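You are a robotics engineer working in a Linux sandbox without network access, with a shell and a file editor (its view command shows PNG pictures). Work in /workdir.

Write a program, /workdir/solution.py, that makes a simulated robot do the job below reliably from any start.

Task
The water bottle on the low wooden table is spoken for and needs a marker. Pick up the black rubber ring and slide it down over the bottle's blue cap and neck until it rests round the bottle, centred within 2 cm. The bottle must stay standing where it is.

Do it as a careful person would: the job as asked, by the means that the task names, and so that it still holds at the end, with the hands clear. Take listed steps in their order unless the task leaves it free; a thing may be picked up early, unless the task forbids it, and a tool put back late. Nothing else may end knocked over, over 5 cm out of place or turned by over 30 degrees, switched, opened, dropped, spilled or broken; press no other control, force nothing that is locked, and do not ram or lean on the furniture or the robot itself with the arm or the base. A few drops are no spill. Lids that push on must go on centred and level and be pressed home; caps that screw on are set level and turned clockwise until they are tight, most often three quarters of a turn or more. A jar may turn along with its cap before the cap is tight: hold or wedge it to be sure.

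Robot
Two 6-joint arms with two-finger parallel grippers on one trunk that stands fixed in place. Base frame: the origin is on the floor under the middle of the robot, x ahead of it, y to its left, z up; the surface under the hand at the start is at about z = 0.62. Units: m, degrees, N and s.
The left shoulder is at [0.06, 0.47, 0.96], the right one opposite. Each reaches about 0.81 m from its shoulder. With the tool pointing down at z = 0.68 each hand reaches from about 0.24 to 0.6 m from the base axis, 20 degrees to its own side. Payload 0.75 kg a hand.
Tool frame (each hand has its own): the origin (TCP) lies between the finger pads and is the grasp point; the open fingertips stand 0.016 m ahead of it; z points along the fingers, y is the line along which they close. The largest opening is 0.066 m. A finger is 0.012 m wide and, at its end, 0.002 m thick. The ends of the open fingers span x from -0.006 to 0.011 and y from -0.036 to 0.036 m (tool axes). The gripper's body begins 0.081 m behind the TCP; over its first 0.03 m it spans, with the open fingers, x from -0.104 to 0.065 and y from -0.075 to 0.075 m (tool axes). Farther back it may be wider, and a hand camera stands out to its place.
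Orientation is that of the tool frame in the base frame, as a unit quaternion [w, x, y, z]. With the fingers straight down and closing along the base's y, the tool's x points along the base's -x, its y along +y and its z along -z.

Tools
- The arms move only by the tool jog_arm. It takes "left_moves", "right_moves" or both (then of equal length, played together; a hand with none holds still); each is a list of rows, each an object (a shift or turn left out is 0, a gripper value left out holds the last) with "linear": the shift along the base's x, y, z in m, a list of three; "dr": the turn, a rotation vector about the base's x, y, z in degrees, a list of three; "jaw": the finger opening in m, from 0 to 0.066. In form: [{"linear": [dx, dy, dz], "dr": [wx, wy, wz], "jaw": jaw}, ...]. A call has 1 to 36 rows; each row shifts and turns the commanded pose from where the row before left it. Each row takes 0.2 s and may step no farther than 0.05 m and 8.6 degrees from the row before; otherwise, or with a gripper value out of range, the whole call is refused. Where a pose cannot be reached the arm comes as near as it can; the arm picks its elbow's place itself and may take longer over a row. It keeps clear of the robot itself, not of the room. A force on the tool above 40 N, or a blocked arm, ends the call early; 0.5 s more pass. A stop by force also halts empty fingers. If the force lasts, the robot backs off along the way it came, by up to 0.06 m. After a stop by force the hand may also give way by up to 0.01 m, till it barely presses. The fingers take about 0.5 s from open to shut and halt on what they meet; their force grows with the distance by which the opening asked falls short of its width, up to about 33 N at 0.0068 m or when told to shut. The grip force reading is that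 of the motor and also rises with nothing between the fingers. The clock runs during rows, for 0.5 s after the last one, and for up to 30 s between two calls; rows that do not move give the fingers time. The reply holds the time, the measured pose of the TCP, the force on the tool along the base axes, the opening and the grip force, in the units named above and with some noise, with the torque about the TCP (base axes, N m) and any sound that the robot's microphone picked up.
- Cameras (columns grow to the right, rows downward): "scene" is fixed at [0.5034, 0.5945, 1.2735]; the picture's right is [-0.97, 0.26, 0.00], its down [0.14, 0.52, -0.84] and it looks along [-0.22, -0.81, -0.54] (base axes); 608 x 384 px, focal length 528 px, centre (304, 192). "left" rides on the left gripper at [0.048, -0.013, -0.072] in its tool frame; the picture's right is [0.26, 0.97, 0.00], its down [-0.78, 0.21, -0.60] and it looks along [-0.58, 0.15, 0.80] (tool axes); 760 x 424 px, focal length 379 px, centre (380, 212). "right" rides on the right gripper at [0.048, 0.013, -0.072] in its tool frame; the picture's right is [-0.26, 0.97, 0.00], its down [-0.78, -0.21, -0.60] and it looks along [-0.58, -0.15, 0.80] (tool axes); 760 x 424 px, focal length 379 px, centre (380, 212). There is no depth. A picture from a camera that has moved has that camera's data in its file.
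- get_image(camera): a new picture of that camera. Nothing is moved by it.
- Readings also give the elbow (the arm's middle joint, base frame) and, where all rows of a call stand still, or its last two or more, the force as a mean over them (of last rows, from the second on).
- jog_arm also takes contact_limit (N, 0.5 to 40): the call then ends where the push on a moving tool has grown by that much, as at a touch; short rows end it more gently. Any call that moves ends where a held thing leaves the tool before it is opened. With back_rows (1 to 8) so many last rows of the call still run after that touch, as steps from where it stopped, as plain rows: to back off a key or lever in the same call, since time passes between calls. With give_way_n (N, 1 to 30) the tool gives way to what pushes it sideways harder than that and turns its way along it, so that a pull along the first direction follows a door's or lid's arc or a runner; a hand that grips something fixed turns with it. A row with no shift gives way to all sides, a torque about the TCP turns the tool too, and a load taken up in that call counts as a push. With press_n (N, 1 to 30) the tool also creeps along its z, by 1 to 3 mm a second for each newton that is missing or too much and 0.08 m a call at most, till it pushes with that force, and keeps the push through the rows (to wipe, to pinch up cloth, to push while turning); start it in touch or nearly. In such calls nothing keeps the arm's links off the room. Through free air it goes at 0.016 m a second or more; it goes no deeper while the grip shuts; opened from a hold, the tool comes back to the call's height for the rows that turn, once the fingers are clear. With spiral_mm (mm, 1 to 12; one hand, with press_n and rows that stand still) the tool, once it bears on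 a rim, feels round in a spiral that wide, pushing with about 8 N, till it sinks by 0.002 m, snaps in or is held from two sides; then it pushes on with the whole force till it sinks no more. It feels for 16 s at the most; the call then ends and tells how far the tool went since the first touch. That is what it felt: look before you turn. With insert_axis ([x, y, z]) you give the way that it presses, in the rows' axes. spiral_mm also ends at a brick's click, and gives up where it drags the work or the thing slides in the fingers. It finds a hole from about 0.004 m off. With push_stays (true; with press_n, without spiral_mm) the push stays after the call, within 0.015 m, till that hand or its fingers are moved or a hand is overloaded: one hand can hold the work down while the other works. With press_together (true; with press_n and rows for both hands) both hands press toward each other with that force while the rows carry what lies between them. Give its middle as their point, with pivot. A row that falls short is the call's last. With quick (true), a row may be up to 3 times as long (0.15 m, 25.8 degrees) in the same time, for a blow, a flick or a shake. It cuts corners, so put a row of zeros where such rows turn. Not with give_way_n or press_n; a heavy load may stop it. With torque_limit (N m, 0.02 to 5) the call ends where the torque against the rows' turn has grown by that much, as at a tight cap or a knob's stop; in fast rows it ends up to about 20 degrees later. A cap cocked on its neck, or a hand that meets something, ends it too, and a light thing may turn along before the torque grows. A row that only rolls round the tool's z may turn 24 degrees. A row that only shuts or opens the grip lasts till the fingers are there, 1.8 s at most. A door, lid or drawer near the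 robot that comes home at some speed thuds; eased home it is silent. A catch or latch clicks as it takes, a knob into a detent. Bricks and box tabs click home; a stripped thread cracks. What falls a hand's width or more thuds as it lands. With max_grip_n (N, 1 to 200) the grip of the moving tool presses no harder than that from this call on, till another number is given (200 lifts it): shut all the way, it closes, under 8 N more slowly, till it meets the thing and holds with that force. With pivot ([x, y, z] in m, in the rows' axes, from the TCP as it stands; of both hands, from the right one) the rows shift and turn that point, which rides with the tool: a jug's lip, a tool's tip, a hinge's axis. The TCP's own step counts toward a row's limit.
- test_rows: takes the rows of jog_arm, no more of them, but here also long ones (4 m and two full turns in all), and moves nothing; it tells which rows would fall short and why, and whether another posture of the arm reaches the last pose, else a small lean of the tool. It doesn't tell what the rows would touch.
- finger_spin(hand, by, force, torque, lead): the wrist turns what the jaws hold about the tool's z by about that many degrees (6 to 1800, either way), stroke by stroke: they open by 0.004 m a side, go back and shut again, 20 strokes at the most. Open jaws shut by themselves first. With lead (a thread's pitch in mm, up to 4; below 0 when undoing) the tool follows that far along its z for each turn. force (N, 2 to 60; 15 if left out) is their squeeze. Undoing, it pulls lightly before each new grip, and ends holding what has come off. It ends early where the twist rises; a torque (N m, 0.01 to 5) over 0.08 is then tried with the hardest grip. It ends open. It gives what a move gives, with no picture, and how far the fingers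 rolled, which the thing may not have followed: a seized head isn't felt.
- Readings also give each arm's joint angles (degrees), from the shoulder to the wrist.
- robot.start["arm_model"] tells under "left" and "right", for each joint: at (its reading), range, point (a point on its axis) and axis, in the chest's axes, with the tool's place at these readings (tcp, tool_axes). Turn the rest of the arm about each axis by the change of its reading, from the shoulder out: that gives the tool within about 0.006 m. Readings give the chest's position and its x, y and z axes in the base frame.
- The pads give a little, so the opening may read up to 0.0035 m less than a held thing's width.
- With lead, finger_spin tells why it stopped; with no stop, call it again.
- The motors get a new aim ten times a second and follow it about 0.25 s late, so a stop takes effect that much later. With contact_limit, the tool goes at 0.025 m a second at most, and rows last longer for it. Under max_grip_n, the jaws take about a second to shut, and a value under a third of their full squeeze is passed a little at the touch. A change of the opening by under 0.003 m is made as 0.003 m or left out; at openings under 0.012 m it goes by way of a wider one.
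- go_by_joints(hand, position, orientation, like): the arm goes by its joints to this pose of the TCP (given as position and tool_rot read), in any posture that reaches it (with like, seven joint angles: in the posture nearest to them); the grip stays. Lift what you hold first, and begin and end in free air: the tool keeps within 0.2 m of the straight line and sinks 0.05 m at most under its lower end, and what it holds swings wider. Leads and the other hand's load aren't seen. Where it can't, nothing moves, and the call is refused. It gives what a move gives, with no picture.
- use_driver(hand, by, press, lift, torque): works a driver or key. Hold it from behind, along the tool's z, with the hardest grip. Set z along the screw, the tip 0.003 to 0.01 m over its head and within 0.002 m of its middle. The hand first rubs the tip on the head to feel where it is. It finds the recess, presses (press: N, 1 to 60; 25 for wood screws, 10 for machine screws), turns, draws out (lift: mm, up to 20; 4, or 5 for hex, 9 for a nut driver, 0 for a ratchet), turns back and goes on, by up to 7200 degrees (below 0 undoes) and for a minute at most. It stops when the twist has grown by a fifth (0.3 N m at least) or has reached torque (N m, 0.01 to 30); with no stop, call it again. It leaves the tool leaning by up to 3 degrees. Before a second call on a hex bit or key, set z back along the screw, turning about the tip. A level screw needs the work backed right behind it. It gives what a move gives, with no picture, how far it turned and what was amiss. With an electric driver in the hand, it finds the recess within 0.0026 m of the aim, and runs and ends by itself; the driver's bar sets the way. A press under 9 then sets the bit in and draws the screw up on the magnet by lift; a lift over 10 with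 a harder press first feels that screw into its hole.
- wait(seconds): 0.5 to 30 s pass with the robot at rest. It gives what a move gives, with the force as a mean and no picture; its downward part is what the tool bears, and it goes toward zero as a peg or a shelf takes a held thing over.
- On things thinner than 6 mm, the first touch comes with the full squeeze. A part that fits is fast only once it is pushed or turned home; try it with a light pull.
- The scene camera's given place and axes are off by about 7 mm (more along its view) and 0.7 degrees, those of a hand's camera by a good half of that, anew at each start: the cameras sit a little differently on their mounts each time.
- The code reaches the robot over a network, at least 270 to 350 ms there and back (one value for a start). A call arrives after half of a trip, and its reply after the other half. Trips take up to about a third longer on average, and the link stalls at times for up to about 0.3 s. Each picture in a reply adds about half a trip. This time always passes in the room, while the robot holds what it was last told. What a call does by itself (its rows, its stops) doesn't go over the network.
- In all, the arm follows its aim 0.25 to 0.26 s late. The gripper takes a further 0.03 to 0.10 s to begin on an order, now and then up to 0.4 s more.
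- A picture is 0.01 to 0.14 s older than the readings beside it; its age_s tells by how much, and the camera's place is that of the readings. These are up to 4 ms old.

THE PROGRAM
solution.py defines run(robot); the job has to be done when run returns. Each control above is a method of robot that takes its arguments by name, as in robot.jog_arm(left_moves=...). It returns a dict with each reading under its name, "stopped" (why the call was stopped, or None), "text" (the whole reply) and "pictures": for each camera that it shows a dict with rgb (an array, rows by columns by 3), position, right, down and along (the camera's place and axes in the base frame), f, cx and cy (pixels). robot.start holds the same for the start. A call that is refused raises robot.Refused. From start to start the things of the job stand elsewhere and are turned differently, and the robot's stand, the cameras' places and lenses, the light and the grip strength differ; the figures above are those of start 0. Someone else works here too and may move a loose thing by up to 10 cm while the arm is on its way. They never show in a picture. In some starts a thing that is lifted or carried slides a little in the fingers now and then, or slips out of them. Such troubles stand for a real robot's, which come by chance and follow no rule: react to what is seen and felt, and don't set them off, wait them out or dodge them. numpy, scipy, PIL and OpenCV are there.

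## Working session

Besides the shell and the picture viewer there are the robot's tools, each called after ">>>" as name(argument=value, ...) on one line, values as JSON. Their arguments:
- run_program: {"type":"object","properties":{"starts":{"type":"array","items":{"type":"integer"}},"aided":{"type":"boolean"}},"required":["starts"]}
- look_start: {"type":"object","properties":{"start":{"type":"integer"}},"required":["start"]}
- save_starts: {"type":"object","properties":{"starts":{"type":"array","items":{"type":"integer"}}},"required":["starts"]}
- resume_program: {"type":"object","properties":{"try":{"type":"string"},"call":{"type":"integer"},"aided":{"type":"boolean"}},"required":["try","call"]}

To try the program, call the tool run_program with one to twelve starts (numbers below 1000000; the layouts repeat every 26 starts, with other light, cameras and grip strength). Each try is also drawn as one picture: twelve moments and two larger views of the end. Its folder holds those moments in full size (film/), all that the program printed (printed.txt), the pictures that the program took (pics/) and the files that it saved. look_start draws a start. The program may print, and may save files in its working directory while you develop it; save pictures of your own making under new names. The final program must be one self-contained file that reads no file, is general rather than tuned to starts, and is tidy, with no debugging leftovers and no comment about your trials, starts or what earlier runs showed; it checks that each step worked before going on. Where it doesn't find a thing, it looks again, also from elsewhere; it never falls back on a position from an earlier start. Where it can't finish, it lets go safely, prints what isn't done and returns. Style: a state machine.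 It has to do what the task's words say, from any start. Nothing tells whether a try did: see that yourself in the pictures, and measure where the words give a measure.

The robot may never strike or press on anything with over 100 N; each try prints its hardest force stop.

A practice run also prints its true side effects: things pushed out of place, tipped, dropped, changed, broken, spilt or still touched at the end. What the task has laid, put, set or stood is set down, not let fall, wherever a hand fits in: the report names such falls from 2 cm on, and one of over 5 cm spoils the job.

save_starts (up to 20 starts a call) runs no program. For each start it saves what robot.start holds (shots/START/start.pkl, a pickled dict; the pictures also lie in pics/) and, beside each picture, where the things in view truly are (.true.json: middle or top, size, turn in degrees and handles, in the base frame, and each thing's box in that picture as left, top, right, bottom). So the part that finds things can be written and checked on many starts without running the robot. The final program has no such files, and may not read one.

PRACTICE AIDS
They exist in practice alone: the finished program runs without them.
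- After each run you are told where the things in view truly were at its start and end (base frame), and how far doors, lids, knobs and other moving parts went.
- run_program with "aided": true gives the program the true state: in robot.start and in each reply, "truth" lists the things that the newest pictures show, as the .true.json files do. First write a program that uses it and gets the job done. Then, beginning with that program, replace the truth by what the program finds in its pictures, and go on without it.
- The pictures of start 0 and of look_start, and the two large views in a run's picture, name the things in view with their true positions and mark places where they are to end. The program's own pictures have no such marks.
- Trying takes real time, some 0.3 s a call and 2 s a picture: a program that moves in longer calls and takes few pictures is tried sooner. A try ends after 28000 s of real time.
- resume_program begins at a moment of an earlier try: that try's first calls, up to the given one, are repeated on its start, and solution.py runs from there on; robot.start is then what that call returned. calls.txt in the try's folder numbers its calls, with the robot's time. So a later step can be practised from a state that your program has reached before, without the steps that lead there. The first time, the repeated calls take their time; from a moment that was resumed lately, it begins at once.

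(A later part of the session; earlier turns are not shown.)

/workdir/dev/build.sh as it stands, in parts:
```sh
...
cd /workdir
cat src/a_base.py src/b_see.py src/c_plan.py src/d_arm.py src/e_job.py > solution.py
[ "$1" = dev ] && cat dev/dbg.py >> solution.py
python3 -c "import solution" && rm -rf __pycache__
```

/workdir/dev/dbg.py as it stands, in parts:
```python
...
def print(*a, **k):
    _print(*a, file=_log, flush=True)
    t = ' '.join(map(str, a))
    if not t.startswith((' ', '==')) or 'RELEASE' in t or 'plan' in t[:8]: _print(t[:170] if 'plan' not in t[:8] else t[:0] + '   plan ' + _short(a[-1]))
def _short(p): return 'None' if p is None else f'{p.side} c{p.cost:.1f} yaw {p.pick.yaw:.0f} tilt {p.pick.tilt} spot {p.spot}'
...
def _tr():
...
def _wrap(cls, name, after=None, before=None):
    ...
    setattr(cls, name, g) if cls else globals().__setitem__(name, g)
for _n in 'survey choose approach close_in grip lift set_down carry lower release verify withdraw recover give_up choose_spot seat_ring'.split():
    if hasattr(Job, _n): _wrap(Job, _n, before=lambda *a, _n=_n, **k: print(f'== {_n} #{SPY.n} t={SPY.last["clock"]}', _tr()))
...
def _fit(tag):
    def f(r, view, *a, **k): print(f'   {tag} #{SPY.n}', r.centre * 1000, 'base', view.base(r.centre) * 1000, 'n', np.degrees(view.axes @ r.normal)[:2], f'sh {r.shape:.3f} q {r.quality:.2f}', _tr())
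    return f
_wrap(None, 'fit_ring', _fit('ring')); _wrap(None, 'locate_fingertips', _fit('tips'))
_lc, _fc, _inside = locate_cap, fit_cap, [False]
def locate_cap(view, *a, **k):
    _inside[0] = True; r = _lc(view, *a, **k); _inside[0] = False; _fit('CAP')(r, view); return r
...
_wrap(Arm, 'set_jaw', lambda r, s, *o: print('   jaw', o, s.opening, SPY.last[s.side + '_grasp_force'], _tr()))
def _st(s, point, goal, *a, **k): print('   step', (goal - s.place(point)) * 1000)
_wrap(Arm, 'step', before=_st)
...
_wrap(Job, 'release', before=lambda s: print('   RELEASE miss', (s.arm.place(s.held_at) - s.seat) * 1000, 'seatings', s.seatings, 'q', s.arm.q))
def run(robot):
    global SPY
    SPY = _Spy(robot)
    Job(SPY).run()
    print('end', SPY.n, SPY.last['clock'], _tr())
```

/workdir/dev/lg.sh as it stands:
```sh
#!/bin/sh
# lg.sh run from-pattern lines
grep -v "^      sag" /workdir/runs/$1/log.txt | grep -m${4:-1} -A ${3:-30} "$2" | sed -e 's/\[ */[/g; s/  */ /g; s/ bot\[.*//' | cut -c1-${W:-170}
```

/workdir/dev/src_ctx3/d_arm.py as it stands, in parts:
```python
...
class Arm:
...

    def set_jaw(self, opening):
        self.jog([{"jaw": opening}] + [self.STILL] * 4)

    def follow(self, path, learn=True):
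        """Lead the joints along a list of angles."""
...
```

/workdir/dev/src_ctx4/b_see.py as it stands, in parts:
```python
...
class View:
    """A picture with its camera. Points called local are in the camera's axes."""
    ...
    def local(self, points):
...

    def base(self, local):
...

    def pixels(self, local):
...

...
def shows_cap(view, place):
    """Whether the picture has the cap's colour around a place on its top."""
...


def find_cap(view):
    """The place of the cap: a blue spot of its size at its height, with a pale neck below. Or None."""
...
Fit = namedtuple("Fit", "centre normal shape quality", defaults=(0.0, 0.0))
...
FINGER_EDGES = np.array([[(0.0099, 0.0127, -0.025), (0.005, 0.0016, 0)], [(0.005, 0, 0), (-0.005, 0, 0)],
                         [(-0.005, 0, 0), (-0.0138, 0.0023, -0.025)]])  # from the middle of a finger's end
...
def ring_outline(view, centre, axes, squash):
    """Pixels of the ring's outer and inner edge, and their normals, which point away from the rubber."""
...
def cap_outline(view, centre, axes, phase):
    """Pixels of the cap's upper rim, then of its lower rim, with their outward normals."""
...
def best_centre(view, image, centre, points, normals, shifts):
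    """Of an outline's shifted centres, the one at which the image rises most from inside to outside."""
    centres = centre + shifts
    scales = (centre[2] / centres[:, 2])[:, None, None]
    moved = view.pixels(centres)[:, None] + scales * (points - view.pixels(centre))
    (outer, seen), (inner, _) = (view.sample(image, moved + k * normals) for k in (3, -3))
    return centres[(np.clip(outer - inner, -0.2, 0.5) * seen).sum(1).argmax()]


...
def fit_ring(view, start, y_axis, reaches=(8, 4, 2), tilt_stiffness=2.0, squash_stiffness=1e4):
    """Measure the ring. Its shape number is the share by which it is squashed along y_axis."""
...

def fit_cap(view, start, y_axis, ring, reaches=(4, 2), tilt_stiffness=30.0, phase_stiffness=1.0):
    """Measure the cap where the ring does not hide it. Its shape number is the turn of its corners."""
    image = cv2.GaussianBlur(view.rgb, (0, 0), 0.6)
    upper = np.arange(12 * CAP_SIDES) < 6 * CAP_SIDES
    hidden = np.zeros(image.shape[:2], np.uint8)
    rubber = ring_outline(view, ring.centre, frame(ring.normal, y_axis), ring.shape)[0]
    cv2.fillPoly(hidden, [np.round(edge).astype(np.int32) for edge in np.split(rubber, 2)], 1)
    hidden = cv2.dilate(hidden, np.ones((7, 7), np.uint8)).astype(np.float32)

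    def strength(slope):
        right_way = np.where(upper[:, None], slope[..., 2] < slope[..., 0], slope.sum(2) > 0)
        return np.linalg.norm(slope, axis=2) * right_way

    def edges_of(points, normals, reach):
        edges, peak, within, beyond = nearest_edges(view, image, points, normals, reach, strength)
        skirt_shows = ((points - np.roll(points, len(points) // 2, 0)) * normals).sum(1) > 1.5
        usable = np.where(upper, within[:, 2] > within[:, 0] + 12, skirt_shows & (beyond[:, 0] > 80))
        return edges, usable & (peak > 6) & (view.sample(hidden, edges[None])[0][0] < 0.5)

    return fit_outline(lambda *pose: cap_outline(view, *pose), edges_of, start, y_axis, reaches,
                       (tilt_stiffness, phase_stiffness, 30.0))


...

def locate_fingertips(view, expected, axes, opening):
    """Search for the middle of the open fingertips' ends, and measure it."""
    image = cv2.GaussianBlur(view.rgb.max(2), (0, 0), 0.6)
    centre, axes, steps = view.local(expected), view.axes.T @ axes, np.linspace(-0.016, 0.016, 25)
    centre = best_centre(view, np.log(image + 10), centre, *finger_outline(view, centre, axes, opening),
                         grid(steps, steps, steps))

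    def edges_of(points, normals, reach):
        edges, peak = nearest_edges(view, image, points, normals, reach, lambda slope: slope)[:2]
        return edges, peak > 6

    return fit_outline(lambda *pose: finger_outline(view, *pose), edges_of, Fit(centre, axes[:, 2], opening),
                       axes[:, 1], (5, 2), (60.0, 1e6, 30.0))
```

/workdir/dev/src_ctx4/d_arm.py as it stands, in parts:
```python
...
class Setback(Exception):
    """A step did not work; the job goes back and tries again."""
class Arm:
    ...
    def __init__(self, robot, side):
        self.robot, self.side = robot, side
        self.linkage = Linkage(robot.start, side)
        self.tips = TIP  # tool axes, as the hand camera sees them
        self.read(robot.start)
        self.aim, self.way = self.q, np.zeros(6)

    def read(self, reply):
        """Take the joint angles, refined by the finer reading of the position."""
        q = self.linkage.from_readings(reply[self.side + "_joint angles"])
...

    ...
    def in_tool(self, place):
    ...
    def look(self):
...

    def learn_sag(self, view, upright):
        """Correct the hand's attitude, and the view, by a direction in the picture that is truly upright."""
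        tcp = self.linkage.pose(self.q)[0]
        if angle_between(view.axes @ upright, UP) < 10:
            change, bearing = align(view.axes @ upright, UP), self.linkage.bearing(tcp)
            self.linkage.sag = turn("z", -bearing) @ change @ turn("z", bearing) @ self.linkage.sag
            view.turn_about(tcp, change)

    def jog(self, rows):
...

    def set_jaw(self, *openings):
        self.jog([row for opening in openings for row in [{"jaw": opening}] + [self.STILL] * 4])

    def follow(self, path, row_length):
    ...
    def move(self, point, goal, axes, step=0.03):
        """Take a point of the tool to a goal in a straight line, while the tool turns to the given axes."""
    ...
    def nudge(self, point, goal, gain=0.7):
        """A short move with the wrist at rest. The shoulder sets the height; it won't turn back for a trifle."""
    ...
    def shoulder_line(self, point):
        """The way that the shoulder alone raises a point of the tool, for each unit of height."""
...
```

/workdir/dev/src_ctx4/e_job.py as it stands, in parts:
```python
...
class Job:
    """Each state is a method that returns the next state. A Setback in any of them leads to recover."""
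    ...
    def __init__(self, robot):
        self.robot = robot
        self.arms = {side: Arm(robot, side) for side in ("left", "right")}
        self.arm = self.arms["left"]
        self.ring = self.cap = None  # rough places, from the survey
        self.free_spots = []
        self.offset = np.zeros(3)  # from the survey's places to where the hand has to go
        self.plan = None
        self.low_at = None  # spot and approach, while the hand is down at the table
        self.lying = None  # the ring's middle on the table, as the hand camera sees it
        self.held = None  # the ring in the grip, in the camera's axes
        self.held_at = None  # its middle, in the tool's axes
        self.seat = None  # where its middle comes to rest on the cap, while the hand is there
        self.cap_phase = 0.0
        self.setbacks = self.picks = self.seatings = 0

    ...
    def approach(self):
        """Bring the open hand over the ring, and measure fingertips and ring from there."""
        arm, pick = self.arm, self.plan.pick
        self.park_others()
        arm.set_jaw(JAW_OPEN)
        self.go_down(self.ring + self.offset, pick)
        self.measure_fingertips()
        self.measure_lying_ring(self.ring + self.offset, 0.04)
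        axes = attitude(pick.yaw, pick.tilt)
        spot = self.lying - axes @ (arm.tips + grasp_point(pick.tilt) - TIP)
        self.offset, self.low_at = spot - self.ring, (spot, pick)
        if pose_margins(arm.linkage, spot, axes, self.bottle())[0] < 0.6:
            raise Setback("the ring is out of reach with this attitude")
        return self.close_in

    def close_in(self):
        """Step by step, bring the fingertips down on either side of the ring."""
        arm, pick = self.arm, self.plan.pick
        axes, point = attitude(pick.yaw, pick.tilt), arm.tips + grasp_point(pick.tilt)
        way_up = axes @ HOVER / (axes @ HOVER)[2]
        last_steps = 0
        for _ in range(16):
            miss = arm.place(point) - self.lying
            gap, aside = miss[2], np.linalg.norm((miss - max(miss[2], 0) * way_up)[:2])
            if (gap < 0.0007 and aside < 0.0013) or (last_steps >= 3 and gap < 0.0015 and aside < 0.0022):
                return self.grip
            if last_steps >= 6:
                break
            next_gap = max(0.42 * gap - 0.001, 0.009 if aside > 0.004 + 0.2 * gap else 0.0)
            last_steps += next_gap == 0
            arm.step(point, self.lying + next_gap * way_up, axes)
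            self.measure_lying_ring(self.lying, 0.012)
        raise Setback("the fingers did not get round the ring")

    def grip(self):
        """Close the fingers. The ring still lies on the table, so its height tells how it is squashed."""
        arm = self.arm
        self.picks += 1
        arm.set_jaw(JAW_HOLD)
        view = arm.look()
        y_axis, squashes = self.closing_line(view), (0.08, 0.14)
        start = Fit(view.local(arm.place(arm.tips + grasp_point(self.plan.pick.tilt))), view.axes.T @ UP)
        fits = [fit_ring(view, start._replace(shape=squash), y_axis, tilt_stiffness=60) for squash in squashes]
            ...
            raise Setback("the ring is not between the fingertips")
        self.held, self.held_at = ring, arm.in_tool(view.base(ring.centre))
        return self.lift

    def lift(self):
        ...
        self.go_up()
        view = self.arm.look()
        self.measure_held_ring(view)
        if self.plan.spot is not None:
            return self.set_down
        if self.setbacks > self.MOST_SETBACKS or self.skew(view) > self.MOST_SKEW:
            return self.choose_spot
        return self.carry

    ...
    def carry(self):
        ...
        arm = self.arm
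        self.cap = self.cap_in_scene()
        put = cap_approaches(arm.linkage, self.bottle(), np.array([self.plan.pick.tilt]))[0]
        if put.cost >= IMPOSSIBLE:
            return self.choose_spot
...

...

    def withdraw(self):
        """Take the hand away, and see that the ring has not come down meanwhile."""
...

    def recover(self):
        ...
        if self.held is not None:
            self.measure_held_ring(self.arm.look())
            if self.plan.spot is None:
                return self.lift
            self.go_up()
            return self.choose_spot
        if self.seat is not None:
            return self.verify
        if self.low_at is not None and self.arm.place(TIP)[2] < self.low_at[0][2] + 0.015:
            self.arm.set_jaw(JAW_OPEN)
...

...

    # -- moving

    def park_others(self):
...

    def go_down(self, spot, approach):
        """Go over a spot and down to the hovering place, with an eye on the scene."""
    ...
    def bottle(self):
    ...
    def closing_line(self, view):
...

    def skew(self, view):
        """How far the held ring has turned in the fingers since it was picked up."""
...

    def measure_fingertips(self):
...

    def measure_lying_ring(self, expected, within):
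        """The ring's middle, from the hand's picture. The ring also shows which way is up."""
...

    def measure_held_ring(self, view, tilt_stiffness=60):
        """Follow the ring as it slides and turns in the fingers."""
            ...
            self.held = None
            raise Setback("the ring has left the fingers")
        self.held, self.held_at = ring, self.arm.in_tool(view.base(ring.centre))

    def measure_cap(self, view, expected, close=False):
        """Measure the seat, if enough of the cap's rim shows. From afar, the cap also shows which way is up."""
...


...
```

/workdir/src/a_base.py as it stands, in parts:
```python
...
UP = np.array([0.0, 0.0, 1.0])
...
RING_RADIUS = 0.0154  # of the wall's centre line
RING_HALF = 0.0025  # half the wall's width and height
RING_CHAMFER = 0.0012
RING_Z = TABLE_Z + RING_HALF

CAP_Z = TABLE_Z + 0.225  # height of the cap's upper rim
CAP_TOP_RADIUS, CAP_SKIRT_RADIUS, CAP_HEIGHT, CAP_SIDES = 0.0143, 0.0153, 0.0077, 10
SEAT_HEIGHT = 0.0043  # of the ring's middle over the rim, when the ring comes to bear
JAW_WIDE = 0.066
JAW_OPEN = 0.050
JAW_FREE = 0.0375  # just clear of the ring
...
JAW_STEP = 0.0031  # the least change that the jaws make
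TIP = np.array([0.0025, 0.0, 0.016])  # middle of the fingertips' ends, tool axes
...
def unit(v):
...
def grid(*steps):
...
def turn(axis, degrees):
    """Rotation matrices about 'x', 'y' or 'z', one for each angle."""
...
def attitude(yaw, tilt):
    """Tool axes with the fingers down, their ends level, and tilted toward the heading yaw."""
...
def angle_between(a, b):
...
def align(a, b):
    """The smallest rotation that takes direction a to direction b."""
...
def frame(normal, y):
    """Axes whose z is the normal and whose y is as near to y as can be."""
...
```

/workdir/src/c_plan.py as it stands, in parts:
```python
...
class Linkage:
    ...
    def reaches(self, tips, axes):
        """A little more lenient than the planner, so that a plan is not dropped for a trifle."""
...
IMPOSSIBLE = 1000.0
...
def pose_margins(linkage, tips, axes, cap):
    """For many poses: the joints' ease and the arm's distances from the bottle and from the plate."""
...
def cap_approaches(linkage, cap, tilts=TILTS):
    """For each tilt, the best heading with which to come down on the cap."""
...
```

```bash
cd /workdir; python3 - <<'E'
def sub(f,a,b,n=1):
    s=open(f).read(); assert s.count(a)>=1,(f,a); open(f,'w').write(s.replace(a,b) if n==0 else s.replace(a,b,n))
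def between(f,a,b,new):
    s=open(f).read(); i=s.index(a); j=s.index(b,i); open(f,'w').write(s[:i]+new+s[j:])
f='src/b_see.py'
sub(f,'''def fit_cap(view, start, y_axis, ring, reaches=(4, 2), tilt_stiffness=30.0, phase_stiffness=1.0):
    """Measure the cap where the ring does not hide it. Its shape number is the turn of its corners."""
    image = cv2.GaussianBlur(view.rgb, (0, 0), 0.6)
    upper = np.arange(12 * CAP_SIDES) < 6 * CAP_SIDES
    hidden = np.zeros(image.shape[:2], np.uint8)
    rubber = ring_outline(view, ring.centre, frame(ring.normal, y_axis), ring.shape)[0]
    cv2.fillPoly(hidden, [np.round(edge).astype(np.int32) for edge in np.split(rubber, 2)], 1)
    hidden = cv2.dilate(hidden, np.ones((7, 7), np.uint8)).astype(np.float32)
''','''def hidden_pixels(view, ring, tips, axes, opening):
    """The pixels that the held ring and the fingers cover, and a few more. All is in the camera's axes."""
    hidden = np.zeros(view.rgb.shape[:2], np.uint8)
    rubber = ring_outline(view, ring.centre, frame(ring.normal, axes[:, 1]), ring.shape)[0]
    cv2.fillPoly(hidden, [np.round(edge).astype(np.int32) for edge in np.split(rubber, 2)], 1)
    corners = np.concatenate([FINGER_EDGES[0], FINGER_EDGES[2]])
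    corners[[0, 3]] += corners[[0, 3]] - corners[[1, 2]]
    for side in (-1, 1):
        finger = view.pixels(tips + ((corners + [0, opening / 2, 0]) * [1, side, 1]) @ axes.T)
        cv2.fillPoly(hidden, [np.round(finger).astype(np.int32)], 1)
    return cv2.dilate(hidden, np.ones((7, 7), np.uint8)).astype(np.float32)


def fit_cap(view, start, y_axis, hidden, reaches, tilt_stiffness):
    """Measure the cap where it is not hidden. Its shape number is the turn of its corners."""
    image = cv2.GaussianBlur(view.rgb, (0, 0), 0.6)
    upper = np.arange(12 * CAP_SIDES) < 6 * CAP_SIDES
''')
sub(f,'(tilt_stiffness, phase_stiffness, 30.0))','(tilt_stiffness, 1.0, 30.0))')
between(f,'def locate_cap(','def locate_fingertips','''def locate_cap(view, expected, within, y_axis, hidden, tilt_stiffness):
    """Search for the cap around the place where it is expected, and measure it."""
    red, _, blue = np.moveaxis(cv2.GaussianBlur(view.rgb, (0, 0), 1.5), -1, 0)
    not_blue = np.where(hidden > 0.5, np.nan, -np.clip((blue - red) / (blue + red + 40), 0, 1))
    centre, normal, steps = view.local(expected), view.axes.T @ UP, np.linspace(-within, within, 55)
    points, normals = (part[:6 * CAP_SIDES] for part in cap_outline(view, centre, frame(normal, y_axis), 0))
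    shifts = grid(steps, steps, steps[[19, 27, 35]]) @ view.axes
    centre = best_centre(view, not_blue, centre, points, normals, shifts)
    fits = [fit_cap(view, Fit(centre, normal, phase), y_axis, hidden, (6, 4, 2), tilt_stiffness)
            for phase in np.arange(3) * 2 * np.pi / (3 * CAP_SIDES)]
    return max(fits, key=lambda fit: fit.quality)


def locate_seated_ring(view, seat, y_axis):
    """Measure the ring on the cap, where it lies level or hangs over the rim to some side."""
    headings = turn("z", np.arange(0, 360, 45)) @ [1.0, 0.0, 0.0]
    poses = [(seat, UP)] + [(seat + out * heading - down * UP, unit(UP + slope * heading)) for heading in headings
                            for out, down, slope in ((0.004, 0.002, 0.5), (0.010, 0.007, 1.5))]
    fits = [fit_ring(view, Fit(view.local(centre), view.axes.T @ normal), y_axis, (14, 8, 4, 2))
            for centre, normal in poses]
    return max(fits, key=lambda fit: fit.quality)


''')
sub(f,'return centres[(np.clip(outer - inner, -0.2, 0.5) * seen).sum(1).argmax()]','return centres[np.nansum(np.clip(outer - inner, -0.2, 0.5) * seen, 1).argmax()]')

f='src/d_arm.py'
sub(f,'''        self.tips = TIP  # tool axes, as the hand camera sees them
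        self.read(robot.start)
        self.aim, self.way = self.q, np.zeros(6)
''','''        self.read(robot.start)
        self.aim, self.way = self.q, np.zeros(6)
        self.tips, self.tips_quality = TIP, 0.0  # tool axes, as the hand camera sees them
        self.learn_tips(View(robot.start["pictures"][side]))
''')
sub(f,'''    def learn_sag(self''','''    def learn_tips(self, view):
        """Measure the open fingertips, and keep the result if no picture has shown them more clearly."""
        tips = locate_fingertips(view, self.place(TIP), self.axes, self.opening)
        if tips.quality > self.tips_quality:
            self.tips, self.tips_quality = self.in_tool(view.base(tips.centre)), tips.quality

    def learn_sag(self''')

f='src/e_job.py'
sub(f,'''        self.seat = None  # where its middle comes to rest on the cap, while the hand is there
        self.cap_phase = 0.0
''','''        self.seat = None  # where its middle comes to rest on the cap, while the hand is there
''')
sub(f,'''        self.go_down(self.ring + self.offset, pick)
        self.measure_fingertips()
''','''        self.go_down(self.ring + self.offset, pick)
        if arm.tips_quality < 0.85:
            arm.learn_tips(arm.look())
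        if arm.tips_quality < 0.6:
            raise Setback("the fingertips are not clear in any picture")
''')
sub(f,'if pose_margins(arm.linkage, spot, axes, self.bottle())[0] < 0.6:','if not arm.linkage.reaches(spot, axes):')
sub(f,'(gap < 0.0007 and aside < 0.0013) or (last_steps >= 3 and gap < 0.0015 and aside < 0.0022)','(gap < 0.0006 and aside < 0.0013) or (last_steps >= 3 and gap < 0.0012 and aside < 0.0022)')
sub(f,'y_axis, squashes = self.closing_line(view), (0.08, 0.14)','y_axis, squashes = self.closing_line(view), 1 - arm.opening / RING_WIDTH + np.array([-0.025, 0.015])')
between(f,'        put = cap_approaches(arm.linkage, self.bottle(), np.array([self.plan.pick.tilt]))[0]\n        if put.cost','    def withdraw','''        if not self.plan_put():
            return self.choose_spot
        for shift in 0.06 * np.array([(0, 0, 0), (1, 0, 0), (0, 1, 0), (-1, 0, 0), (0, -1, 0)]):
            put = self.plan.put
            arm.move(arm.tips, put.top + shift, attitude(put.yaw, put.tilt))
            view = arm.look()
            self.measure_held_ring(view)
            for place in (self.bottle() + shift, find_cap(view)):
                if place is not None and self.measure_seat(view, place, 0.04):
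                    surprise = (self.seat - self.bottle()) * [1, 1, 0]
                    if np.linalg.norm(surprise) > 0.03:
                        self.cap = self.cap + surprise
                        raise Setback("the bottle has moved")
                    self.offset = self.offset + surprise
                    return self.lower if self.plan_put() else self.choose_spot
        raise Setback("the cap is not in the hand's picture")

    def lower(self):
        """Step by step, bring the ring level and close over the cap, keeping the cap in sight."""
        arm, put = self.arm, self.plan.put
        axes = attitude(put.yaw, put.tilt)
        for gap in (0.04, 0.024, 0.014):
            level = align(arm.axes @ self.held_normal, UP) @ arm.axes
            if arm.linkage.reaches(self.seat, level):
                axes = level
            self.sight_cap(gap, 1, axes, 0.02)
        return self.sight

    def sight(self):
        """Measure the cap from either side of the seat, so that the errors of the way there cancel."""
        arm, axes = self.arm, self.arm.axes
        places, seats = [], []
        for side in (-1, 1):
            self.sight_cap(0.010, side, axes, 0.006)
            places.append(arm.place(self.held_at))
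            seats.append(self.seat)
        across_cap = (places[1] - places[0])[:2]
        share = (self.seat - places[0])[:2] @ across_cap / (across_cap @ across_cap)
        self.seat = seats[0] + share * (seats[1] - seats[0])
        return self.centre

    def centre(self):
        """Bring the ring just over the seat, on the line along which the shoulder alone will lower it."""
        arm = self.arm
        for attempt in range(16):
            way_up, miss = arm.shoulder_line(self.held_at), arm.place(self.held_at) - self.seat
            gap, aside = miss[2], np.linalg.norm(miss - miss[2] * way_up)
            if gap < 0.008 and aside < 0.0002 + 0.00003 * attempt:
                return self.seat_ring
            arm.nudge(self.held_at, self.seat + np.clip(gap if aside > 0.003 else 0.55 * gap, 0.005, 0.012) * way_up)
            if aside < 0.003:
                self.measure_held_ring(arm.look(), 300)
        raise Setback("the ring did not get over the middle of the cap")

    def seat_ring(self):
        """By the shoulder alone, take the ring down onto the cap. If it strays, lift it and aim anew."""
        arm = self.arm
        self.seatings += 1
        for _ in range(6):
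            if arm.place(self.held_at)[2] > self.seat[2] + 0.0012:
                arm.nudge(self.held_at, self.seat + 0.0003 * UP, gain=0)
        if not shows_cap(arm.look(), self.seat - SEAT_HEIGHT * UP):
            raise Setback("the cap is not under the ring")
        miss = arm.place(self.held_at) - self.seat
        if miss[2] < 0.002 and np.linalg.norm(miss[:2]) < 0.0003 + 0.00015 * self.seatings:
            return self.release
        if self.seatings % 6 == 0:
            raise Setback("the ring does not come to rest on the cap")
        arm.nudge(self.held_at, self.seat + 0.012 * UP, gain=0)
        return self.sight

    def release(self):
        """Open the fingers by degrees, so that the ring does not spring off centre."""
        self.held = None
        while self.arm.opening < JAW_FREE and self.arm.jaw < JAW_OPEN:
            self.arm.set_jaw(max(self.arm.jaw, self.arm.opening) + JAW_STEP)
        self.arm.set_jaw(JAW_WIDE)
        return self.verify

    def verify(self):
        """With the fingers clear of it, see that the ring stays on the cap."""
        arm, seat = self.arm, self.seat
        self.seat = None
        arm.move(arm.tips, np.append(seat[:2], max(seat[2] + 0.02, arm.place(arm.tips)[2])), arm.axes, step=0.01)
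        self.robot.wait(seconds=1.0)
        view = arm.look()
        ring = locate_seated_ring(view, seat, self.closing_line(view))
        miss = view.base(ring.centre) - seat
        if ring.quality < 0.35 or np.linalg.norm(miss) > 0.02:
            raise Setback("the ring is not on the cap")
        print(f"The ring rests on the cap, {1000 * np.linalg.norm(miss[:2]):.0f} mm off the bottle's axis and "
              f"{angle_between(view.axes @ ring.normal, UP):.0f} degrees off level. Its hole is narrower than "
              "the cap, so it has not gone down the neck.")
        return self.withdraw

''')
sub(f,'''        if self.seat is not None:
            return self.verify
''','''        if self.seat is not None:
            return self.release
''')
sub(f,'''    # -- moving
''','''    # -- planning and moving

    def plan_put(self):
        """Choose the heading for the cap, if the arm reaches it with the ring level."""
        put = cap_approaches(self.arm.linkage, self.bottle(), np.array([self.plan.pick.tilt]))[0]
        self.plan = self.plan._replace(put=put)
        return put.cost < IMPOSSIBLE

    def sight_cap(self, gap, side, axes, within):
        """Hold the ring so that the cap's far or near rim shows through its middle, and measure the seat."""
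        arm = self.arm
        to_camera = axes @ (arm.camera - self.held_at)
        aside = side * CAP_TOP_RADIUS * unit(np.cross(axes[:, 1], UP))
        rim = self.seat - SEAT_HEIGHT * UP
        arm.move(self.held_at, rim + aside + to_camera * (gap + SEAT_HEIGHT) / to_camera[2], axes, step=0.012)
        view = arm.look()
        self.measure_held_ring(view, 60 if gap > 0.02 else 300)
        if not self.measure_seat(view, rim, within):
            raise Setback("the cap is not where it was")
''')
between(f,'    def skew(self','    def measure_lying_ring','''    def hold(self, view, ring):
        """Note how the ring sits in the grip."""
        self.held, self.held_at = ring, self.arm.in_tool(view.base(ring.centre))
        self.held_normal = self.arm.axes.T @ view.axes @ ring.normal

''')
sub(f,'        self.held, self.held_at = ring, arm.in_tool(view.base(ring.centre))\n','        self.hold(view, ring)\n')
sub(f,'''            raise Setback("the ring has left the fingers")
        self.held, self.held_at = ring, self.arm.in_tool(view.base(ring.centre))
''','''            raise Setback("the ring has left the fingers")
        self.hold(view, ring)
''')
sub(f,"        self.held_at = None  # its middle, in the tool's axes\n","        self.held_at = self.held_normal = None  # its middle and its axis, in the tool's axes\n")
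sub(f,'''        view = self.arm.look()
        self.measure_held_ring(view)
        if self.plan.spot is not None:
            return self.set_down
        if self.setbacks > self.MOST_SETBACKS or self.skew(view) > self.MOST_SKEW:
''','''        self.measure_held_ring(self.arm.look())
        if self.plan.spot is not None:
            return self.set_down
        skew = angle_between(attitude(0, self.plan.pick.tilt) @ self.held_normal, UP)
        if self.setbacks > self.MOST_SETBACKS or skew > self.MOST_SKEW:
''')
between(f,'    def measure_cap(','def run(robot)','''    def measure_seat(self, view, expected, within):
        """Measure the seat, if enough of the cap's rim shows. From afar, the cap also shows which way is up."""
        arm, from_afar = self.arm, within > 0.01
        hidden = hidden_pixels(view, self.held, view.local(arm.place(arm.tips)), view.axes.T @ arm.axes, arm.opening)
        cap = locate_cap(view, expected, within, self.closing_line(view), hidden, 30.0 if from_afar else 1e3)
        if cap.quality < 0.18 or np.abs(view.base(cap.centre) - expected).max() > 1.2 * within:
            return False
        if from_afar:
            arm.learn_sag(view, cap.normal)
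        self.seat = view.base(cap.centre) + SEAT_HEIGHT * UP
        return True


''')
sub('src/a_base.py','RING_CHAMFER = 0.0012\n','RING_CHAMFER = 0.0012\nRING_WIDTH = 2 * (RING_RADIUS + RING_HALF)\n')
f='src/d_arm.py'
sub(f,'''    def set_jaw(self, *openings):
        self.jog([row for opening in openings for row in [{"jaw": opening}] + [self.STILL] * 4])
''','''    def set_jaw(self, opening):
        self.jaw = opening
        self.jog([{"jaw": opening}] + [self.STILL] * 4)
''')
sub(f,'''        self.tips, self.tips_quality = TIP, 0.0  # tool axes, as the hand camera sees them
        self.learn_tips(View(robot.start["pictures"][side]))
''','''        self.jaw = self.opening  # as last asked for
        view = View(robot.start["pictures"][side])
        self.camera = self.in_tool(view.origin)
        self.tips, self.tips_quality = TIP, 0.0  # tool axes, as the hand camera sees them
        self.learn_tips(view)
''')
f='dev/dbg.py'
sub(f,"choose_spot seat_ring'","choose_spot seat_ring sight centre'")
sub(f,"def _st(","""def _sr(r, view, seat, *a): print('   SEATED', (view.base(r.centre) - seat) * 1000, 'in tool', (view.base(r.centre) - seat) @ JOB.arm.axes * 1000, 'normal', np.degrees(view.axes @ r.normal @ attitude(JOB.plan.put.yaw, 0))[:2], f'q {r.quality:.2f}', _tr())
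_ls = locate_seated_ring
def locate_seated_ring(*a):
    _inside[0] = True; r = _ls(*a); _inside[0] = False; _sr(r, *a); return r
_wrap(Job, 'sight', lambda r, s: print('   sighted', s.seat * 1000))
def _st(""")
sub(f,"    def f(r, view, *a, **k): print(","    def f(r, view, *a, **k):\n      if not _inside[0]: print(")
sub(f,"    global SPY\n","    global SPY, JOB\n")
sub(f,"    Job(SPY).run()","    JOB = Job(SPY); JOB.run()")
sub(f,"or 'RELEASE' in t","or 'RELEASE' in t or 'SEATED' in t")
E
sh dev/build.sh dev; rm -f log.txt; python3 - <<'E'
exec(open('/workdir/src/a_base.py').read())
print(attitude(0,0), np.cross(attitude(0,0)[:,1],UP))
E
```

```text
[[-1.0000000e+00  0.0000000e+00  1.2246468e-16]
 [ 0.0000000e+00  1.0000000e+00  0.0000000e+00]
 [-1.2246468e-16  0.0000000e+00 -1.0000000e+00]] [1. 0. 0.]
```

>>> run_program(starts=[0,2,3,4,7,8,9,10], aided=true)

```text
start 0: the program ran to its end; ended at 144 s after 105 calls; force stops 0; side effects: none; picture: runs/029_start0/film.png
truly, at the start (base frame, m): rubber sealing ring middle [0.362, 0.0, 0.623], turned 124.0 degrees; water bottle middle [0.513, 0.015, 0.733], turned -29.0 degrees; copper washer middle [0.399, -0.187, 0.622], turned 45.0 degrees
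truly, at the end (base frame, m): rubber sealing ring middle [0.511, 0.014, 0.848], turned 89.0 degrees; water bottle middle [0.513, 0.015, 0.733], turned -29.0 degrees
   plan left c5.3 yaw -28 tilt 20.0 spot None
   plan left c6.1 yaw -28 tilt 22.5 spot None
   RELEASE miss [-0.16 -0.01  1.05] seatings 1 q [-46.21  60.35  41.45   3.7   53.94  -2.2 ]
   SEATED [-1.41 -0.25 -1.99] in tool [ 1.53 -1.16  1.52] normal [ 4.09 -5.5 ] q 0.75  ring[0.511, 0.014, 0.848] t7 bot[0.513, 0.015] t0
The ring rests on the cap, 1 mm off the bottle's axis and 7 degrees off level. Its hole is narrower than the cap, so it has not gone down the neck.
end 105 143.1  ring[0.511, 0.014, 0.848] t7 bot[0.513, 0.015] t0

start 2: the program ran to its end; ended at 129 s after 88 calls; force stops 0; side effects: none; picture: runs/029_start2/film.png
truly, at the start (base frame, m): rubber sealing ring middle [0.339, 0.007, 0.623], turned 46.0 degrees; water bottle middle [0.361, -0.1, 0.733], turned 115.0 degrees; copper washer middle [0.52, 0.11, 0.622], turned -135.0 degrees
truly, at the end (base frame, m): rubber sealing ring middle [0.361, -0.101, 0.849], turned 52.0 degrees; water bottle middle [0.361, -0.1, 0.733], turned 115.0 degrees
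   plan left c7.0 yaw 76 tilt -30.0 spot None
   RELEASE miss [ 0.   -0.07  0.46] seatings 2 q [ -56.75   58.05   51.48  -26.79   44.38 -126.8 ]
   SEATED [ 0.59 -0.93 -0.38] in tool [ 0.51 -0.66  0.81] normal [ 1.86 -0.9 ] q 1.00  ring[0.361, -0.101, 0.849] t3 bot[0.361, -0.1] t0
The ring rests on the cap, 1 mm off the bottle's axis and 2 degrees off level. Its hole is narrower than the cap, so it has not gone down the neck.
end 88 128.7  ring[0.361, -0.101, 0.849] t3 bot[0.361, -0.1] t0

start 3: the program ran to its end; ended at 209 s after 143 calls; force stops 0; side effects: none; picture: runs/029_start3/film.png
truly, at the start (base frame, m): rubber sealing ring middle [0.256, -0.238, 0.623], turned -103.0 degrees; water bottle middle [0.446, 0.127, 0.733], turned 46.0 degrees; copper washer middle [0.349, -0.3, 0.622], turned 90.0 degrees
truly, at the end (base frame, m): rubber sealing ring middle [0.443, 0.121, 0.845], turned -56.0 degrees; water bottle middle [0.446, 0.127, 0.733], turned 46.0 degrees; copper washer middle [0.349, -0.3, 0.622], turned 90.0 degrees
   plan right c9.9 yaw 124 tilt 17.5 spot [0.31 0.01 0.62]
   plan left c0.3 yaw -107 tilt 2.5 spot None
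   RELEASE miss [0.49 0.01 1.18] seatings 2 q [-39.9   50.93  56.44  -2.7   74.08   1.5 ]
   SEATED [-3.14 -6.27 -4.35] in tool [-1.71 -6.47  4.83] normal [ -8.39 -37.51] q 0.73  ring[0.443, 0.121, 0.845] t43 bot[0.446, 0.127] t0
The ring rests on the cap, 7 mm off the bottle's axis and 42 degrees off level. Its hole is narrower than the cap, so it has not gone down the neck.
end 143 208.5  ring[0.443, 0.121, 0.845] t43 bot[0.446, 0.127] t0

start 4: the program ran to its end; ended at 157 s after 136 calls; force stops 0; side effects: none; picture: runs/029_start4/film.png
truly, at the start (base frame, m): rubber sealing ring middle [0.312, 0.096, 0.623], turned -128.0 degrees; water bottle middle [0.281, 0.175, 0.733], turned 70.0 degrees; copper washer middle [0.41, -0.077, 0.622], turned 90.0 degrees
truly, at the end (base frame, m): rubber sealing ring middle [0.366, 0.117, 0.623], turned -90.0 degrees; water bottle middle [0.281, 0.175, 0.733], turned 70.0 degrees
   plan left c2.8 yaw -43 tilt -17.5 spot None
Setback in lower: the cap is not where it was
Setback in lower: the cap is not where it was
Setback in lower: the cap is not where it was
Setback in lower: the cap is not where it was
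Setback in lower: the cap is not where it was
Setback in lower: the cap is not where it was
Setback in lower: the cap is not where it was
Setback in lower: the cap is not where it was
Setback in lower: the cap is not where it was
Setback in lower: the cap is not where it was
Setback in lower: the cap is not where it was
Setback in lower: the cap is not where it was
Setback in lower: the cap is not where it was
Not done: the ring is not on the bottle.
end 136 156.4  ring[0.366, 0.117, 0.623] t0 bot[0.281, 0.175] t0

start 7: the program ran to its end; ended at 200 s after 159 calls; force stops 0; side effects: none; picture: runs/029_start7/film.png
truly, at the start (base frame, m): rubber sealing ring middle [0.418, 0.02, 0.623], turned -10.0 degrees; water bottle middle [0.319, 0.191, 0.733], turned -60.0 degrees
truly, at the end (base frame, m): rubber sealing ring middle [0.37, 0.007, 0.623], turned -30.0 degrees; water bottle middle [0.319, 0.191, 0.733], turned -60.0 degrees
   plan left c2.6 yaw -35 tilt 15.0 spot None
Setback in lower: the cap is not where it was
Setback in lower: the cap is not where it was
Setback in lower: the cap is not where it was
Setback in sight: the cap is not where it was
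Setback in lower: the cap is not where it was
Setback in lower: the cap is not where it was
Setback in lower: the cap is not where it was
Setback in lower: the cap is not where it was
Setback in lower: the cap is not where it was
Setback in lower: the cap is not where it was
Setback in lower: the cap is not where it was
Setback in sight: the cap is not where it was
Setback in lower: the cap is not where it was
Not done: the ring is not on the bottle.
end 159 200.1  ring[0.37, 0.007, 0.623] t0 bot[0.319, 0.191] t0

start 8: the program ran to its end; ended at 159 s after 108 calls; force stops 0; side effects: none; picture: runs/029_start8/film.png
truly, at the start (base frame, m): rubber sealing ring middle [0.347, -0.076, 0.623], turned -61.0 degrees; water bottle middle [0.273, 0.249, 0.733], turned -76.0 degrees; copper washer middle [0.41, -0.186, 0.622], turned 90.0 degrees
truly, at the end (base frame, m): rubber sealing ring middle [0.273, 0.246, 0.848], turned 0.0 degrees; water bottle middle [0.273, 0.249, 0.733], turned -77.0 degrees
   plan right c5.7 yaw 53 tilt 5.0 spot [ 0.33 -0.01  0.62]
   plan left c1.4 yaw -61 tilt 10.0 spot None
Setback in lower: the cap is not where it was
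   RELEASE miss [ 0.25 -0.02  1.14] seatings 1 q [-50.23   9.83 120.93   7.13  40.33 -53.8 ]
   SEATED [-0.25 -3.39 -2.25] in tool [ 0.51 -3.34  2.28] normal [ 1.38 -9.83] q 0.74  ring[0.273, 0.246, 0.848] t11 bot[0.273, 0.249] t0
The ring rests on the cap, 3 mm off the bottle's axis and 10 degrees off level. Its hole is narrower than the cap, so it has not gone down the neck.
end 108 158.2  ring[0.273, 0.246, 0.848] t11 bot[0.273, 0.249] t0

start 9: the program ran to its end; ended at 126 s after 100 calls; force stops 0; side effects: none; picture: runs/029_start9/film.png
truly, at the start (base frame, m): rubber sealing ring middle [0.35, 0.002, 0.623], turned 135.0 degrees; water bottle middle [0.4, 0.184, 0.733], turned -10.0 degrees; copper washer middle [0.332, -0.2, 0.622], turned 90.0 degrees
truly, at the end (base frame, m): rubber sealing ring middle [0.4, 0.185, 0.849], turned 155.0 degrees; water bottle middle [0.4, 0.184, 0.733], turned -10.0 degrees
   plan left c1.6 yaw -58 tilt 12.5 spot None
Setback in lower: the cap is not where it was
Setback in lower: the cap is not where it was
   RELEASE miss [0.18 0.1  1.02] seatings 2 q [-41.35  31.97  89.97   7.52  50.78  -7.2 ]
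   SEATED [ 0.31  0.56 -2.02] in tool [0.55 0.51 1.98] normal [0.69 2.84] q 0.84  ring[0.4, 0.185, 0.849] t3 bot[0.4, 0.184] t0
The ring rests on the cap, 1 mm off the bottle's axis and 3 degrees off level. Its hole is narrower than the cap, so it has not gone down the neck.
end 100 125.2  ring[0.4, 0.185, 0.849] t3 bot[0.4, 0.184] t0

start 10: the program ran to its end; ended at 144 s after 66 calls; force stops 0; side effects: none; picture: runs/029_start10/film.png
truly, at the start (base frame, m): rubber sealing ring middle [0.446, -0.115, 0.623], turned 89.0 degrees; water bottle middle [0.498, 0.064, 0.733], turned 103.0 degrees
truly, at the end (base frame, m): water bottle middle [0.498, 0.064, 0.733], turned 103.0 degrees
   plan right c8.5 yaw 43 tilt 12.5 spot [ 0.37 -0.01  0.62]
The ring is nowhere to be seen on the table.
Not done: the ring is not on the bottle.
end 66 144.0  bot[0.498, 0.064] t0
```

```bash
cd /workdir; W=200 sh dev/lg.sh 029_start4 "== grip" 26 1; echo; W=200 sh dev/lg.sh 029_start7 "== carry" 18 1; echo;  grep "==\|plan\|jaw" runs/029_start10/log.txt | cut -c1-150
```

```text
== grip #20 t=29.9 ring[0.312, 0.096, 0.623] t0
 jaw (0.0265,) 0.0248 2.1 ring[0.312, 0.096, 0.623] t0
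 ring #22 [-0.01 -14.74 98.77] base [312.22 99.57 622.59] n [-0.46 0.57] sh 0.282 q 0.64 ring[0.312, 0.096, 0.623] t0
 ring #22 [-0.1 -14.21 96.14] base [311.78 99.49 625.23] n [-0.24 -0.53] sh 0.322 q 0.53 ring[0.312, 0.096, 0.623] t0
 ring #22 [-0.03 -14.54 97.71] base [312.04 99.55 623.65] n [-0.87 0.65] sh 0.299 q 0.63 ring[0.312, 0.096, 0.623] t0
== lift #22 t=32.7 ring[0.312, 0.096, 0.623] t0
 mv #24 l n8 to [315.44 97.7 679.43] err [-1.62 0.64 -2.59] dq [0. 0.21 0.2 -0.29 -0.26 0.23] load [0.01 -0.36 -1.84 -0.01 1.33 -0.22] F [11.8, -16.5, -11.6] e1.52 op 24.8
 mv #25 l n13 to [317.99 97.27 900.03] err [0.88 0.13 -0.01] dq [0.07 0.35 -0.56 0.07 0.53 0.17] load [-0.06 -0.71 -1.29 -0.09 0.8 -0.29] F [-0.9, 0.4, -8.6] e1.22 op 24.8
 ring #26 [-0.04 -14.6 97.74] base [316.39 97.2 903.4 ] n [-2.17 0.49] sh 0.299 q 0.96 ring[0.317, 0.095, 0.903] t0
== carry #26 t=40.3 ring[0.317, 0.095, 0.903] t0
 mv #28 l n6 to [296.09 171.68 902.71] err [3.18 -2.12 5.81] dq [0.29 -0.24 -0.97 -0.2 0.5 -0.04] load [-0.35 -0.47 -0.31 0.11 0.31 -0.25] F [12.2, -17.0, -1.3] e2.35 op 24.8
 ring #29 [-0.04 -14.6 97.82] base [294.29 172.26 905.72] n [-2.83 1.56] sh 0.299 q 0.93 ring[0.293, 0.169, 0.904] t1
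 CAP #29 [-6.29 -47.45 147.05] base [282.08 178.85 847.85] n [-2.13 0.44] sh 0.031 q 0.44 ring[0.293, 0.169, 0.904] t1
== lower #29 t=43.5 ring[0.293, 0.169, 0.904] t1
 mv #30 l n4 to [281.79 170.03 891.5 ] err [-1.18 0.4 1.64] dq [-0.28 -0.34 0.21 0.32 0.08 0.15] load [-0.07 -0.13 -0.52 -0.15 0.23 -0.17] F [1.9, -2.3, 6.0] e2.44 op 24.8
 ring #31 [-0.01 -14.62 97.65] base [279.9 170.28 894.6 ] n [-0.44 0.23] sh 0.299 q 0.88 ring[0.279, 0.167, 0.893] t0
 CAP #31 [3.85 -33.49 140.01] base [279.85 179.02 848.9 ] n [-0.16 -0.66] sh 0.051 q 0.17 ring[0.279, 0.167, 0.893] t0
Setback in lower: the cap is not where it was
== recover #31 t=46.3 ring[0.279, 0.167, 0.893] t0
 ring #32 [-0.01 -14.64 97.67] base [279.89 170.3 894.57] n [-0.74 0.41] sh 0.299 q 0.89 ring[0.279, 0.167, 0.893] t0
== lift #32 t=46.3 ring[0.279, 0.167, 0.893] t0
 ring #33 [-0.01 -14.65 97.76] base [279.91 170.29 894.48] n [-1.02 0.54] sh 0.299 q 0.89 ring[0.279, 0.167, 0.893] t0
== carry #33 t=46.3 ring[0.279, 0.167, 0.893] t0
 mv #35 l n2 to [285.39 173.25 894.32] err [0.24 -0.87 -2.7 ] dq [0.02 0.44 -0.12 -0.14 -0.19 -0.26] load [-0.1 -0.57 -0.41 -0.02 0.42 -0.17] F [11.0, -16.3, -1.9] e2.52 op 24.8
 ring #36 [-0.03 -14.65 97.97] base [283.53 173.9 897.16] n [-3.45 1.34] sh 0.299 q 0.93 ring[0.283, 0.17, 0.895] t3
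 CAP #36 [-1.99 -37.01 142.84] base [279.97 179.12 847.39] n [0.9 0.19] sh 0.052 q 0.40 ring[0.283, 0.17, 0.895] t3
== lower #36 t=50.1 ring[0.283, 0.17, 0.895] t3

== carry #26 t=39.9 ring[0.393, 0.039, 0.9] t1
 mv #28 l n11 to [299.42 201.74 912.14] err [2.31 -3.11 13.11] dq [0.02 -1.23 -1.22 -0.19 1.28 -0.14] load [0.05 0.69 -0.38 0.15 -0.13 0.39] F [8.5, -11.1, -0.4] e1.34 op 25.4
 ring #29 [1.29 -13.29 100.12] base [299.27 202.75 912.9 ] n [1.38 2.4 ] sh 0.274 q 0.92 ring[0.298, 0.208, 0.912] t1
 CAP #29 [6. -49.88 162.02] base [321.16 187.83 845.89] n [0.01 0.06] sh 0.317 q 0.54 ring[0.298, 0.208, 0.912] t1
== lower #29 t=44.1 ring[0.298, 0.208, 0.912] t1
 mv #30 l n4 to [294.34 202.4 883.9 ] err [-0.44 1.73 -5.46] dq [0.41 0.64 0.33 -0.78 -0.37 1.65] load [-0.37 0.05 -0.71 0.94 0.24 -1.26] F [2.4, -0.4, 6.8] e1.23 op 25.4
 ring #31 [1.29 -13.31 100.14] base [294.13 203.43 885.08] n [0.61 -0.27] sh 0.274 q 0.92 ring[0.293, 0.209, 0.884] t2
 CAP #31 [4.48 -24.1 150.01] base [321.9 187. 845.43] n [0.06 -0.07] sh 0.316 q 0.17 ring[0.293, 0.209, 0.884] t2
Setback in lower: the cap is not where it was
== recover #31 t=46.8 ring[0.293, 0.209, 0.884] t2
 ring #32 [1.28 -13.31 100.17] base [294.15 203.41 885.06] n [0.56 -0.35] sh 0.274 q 0.93 ring[0.293, 0.209, 0.884] t2
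== lift #32 t=46.8 ring[0.293, 0.209, 0.884] t2
 mv #33 l n3 to [293.35 202.8 902.1 ] err [-1.01 0.4 2.1 ] dq [-0.17 -0.41 0.01 0.21 0.36 -0.77] load [-0.2 0.45 -0.72 0.77 -0.12 -0.76] F [-0.5, -1.1, -10.0] e1.30 op 25.4
 ring #34 [1.29 -13.28 100.04] base [293.18 203.57 903.14] n [0.57 -0.37] sh 0.274 q 0.91 ring[0.292, 0.209, 0.902] t2
== carry #34 t=49.9 ring[0.292, 0.209, 0.902] t2
 mv #36 l n2 to [301.49 210.4 901.81] err [1.58 -0.25 2.8 ] dq [0.17 -0.37 -0.06 -0.04 -0.18 -0.12] load [-0.37 0.82 -0.66 0.81 0.06 -0.64] F [8.4, -10.9, -0.4] e1.26 op 25.4
 ring #37 [1.29 -13.3 100.14] base [301.24 211.39 902.81] n [1.69 1.94] sh 0.274 q 0.91 ring[0.3, 0.216, 0.902] t1
 CAP #37 [-3.66 -39.97 159.63] base [321.83 187.57 845.51] n [-0.44 -0.12] sh 0.298 q 0.51 ring[0.3, 0.216, 0.902] t1
== lower #37 t=52.5 ring[0.3, 0.216, 0.902] t1

== survey #0 t=0.0  ring[0.446, -0.115, 0.623] t0 bot[0.498, 0.064] t0
== choose #1 t=0.0  ring[0.446, -0.115, 0.623] t0 bot[0.498, 0.064] t0
   plan [ 432.  -120.   622.5] [485.77  62.36 845.  ] Plan(cost=np.float64(8.502484120573902), side='right', pick=Approach(cost=np.float64(0.250542101
== approach #1 t=0.0  ring[0.446, -0.115, 0.623] t0 bot[0.498, 0.064] t0
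   jaw (0.05,) 0.0499 0.0  ring[0.446, -0.115, 0.623] t0 bot[0.498, 0.064] t0
== close_in #10 t=17.0  ring[0.446, -0.115, 0.623] t0 bot[0.498, 0.064] t0
== grip #18 t=26.5  ring[0.446, -0.115, 0.623] t0 bot[0.498, 0.064] t0
   jaw (0.0265,) 0.0253 3.0  ring[0.447, -0.115, 0.623] t0 bot[0.498, 0.064] t0
== lift #20 t=29.4  ring[0.447, -0.115, 0.623] t0 bot[0.498, 0.064] t0
== set_down #24 t=37.2  ring[0.422, -0.132, 0.905] t1 bot[0.498, 0.064] t0
   jaw (0.05,) 0.0502 0.1  ring[0.371, -0.008, 0.623] t0 bot[0.498, 0.064] t0
== survey #39 t=64.9  ring[0.371, -0.008, 0.623] t0 bot[0.498, 0.064] t0
== give_up #65 t=140.3  bot[0.498, 0.064] t0
```

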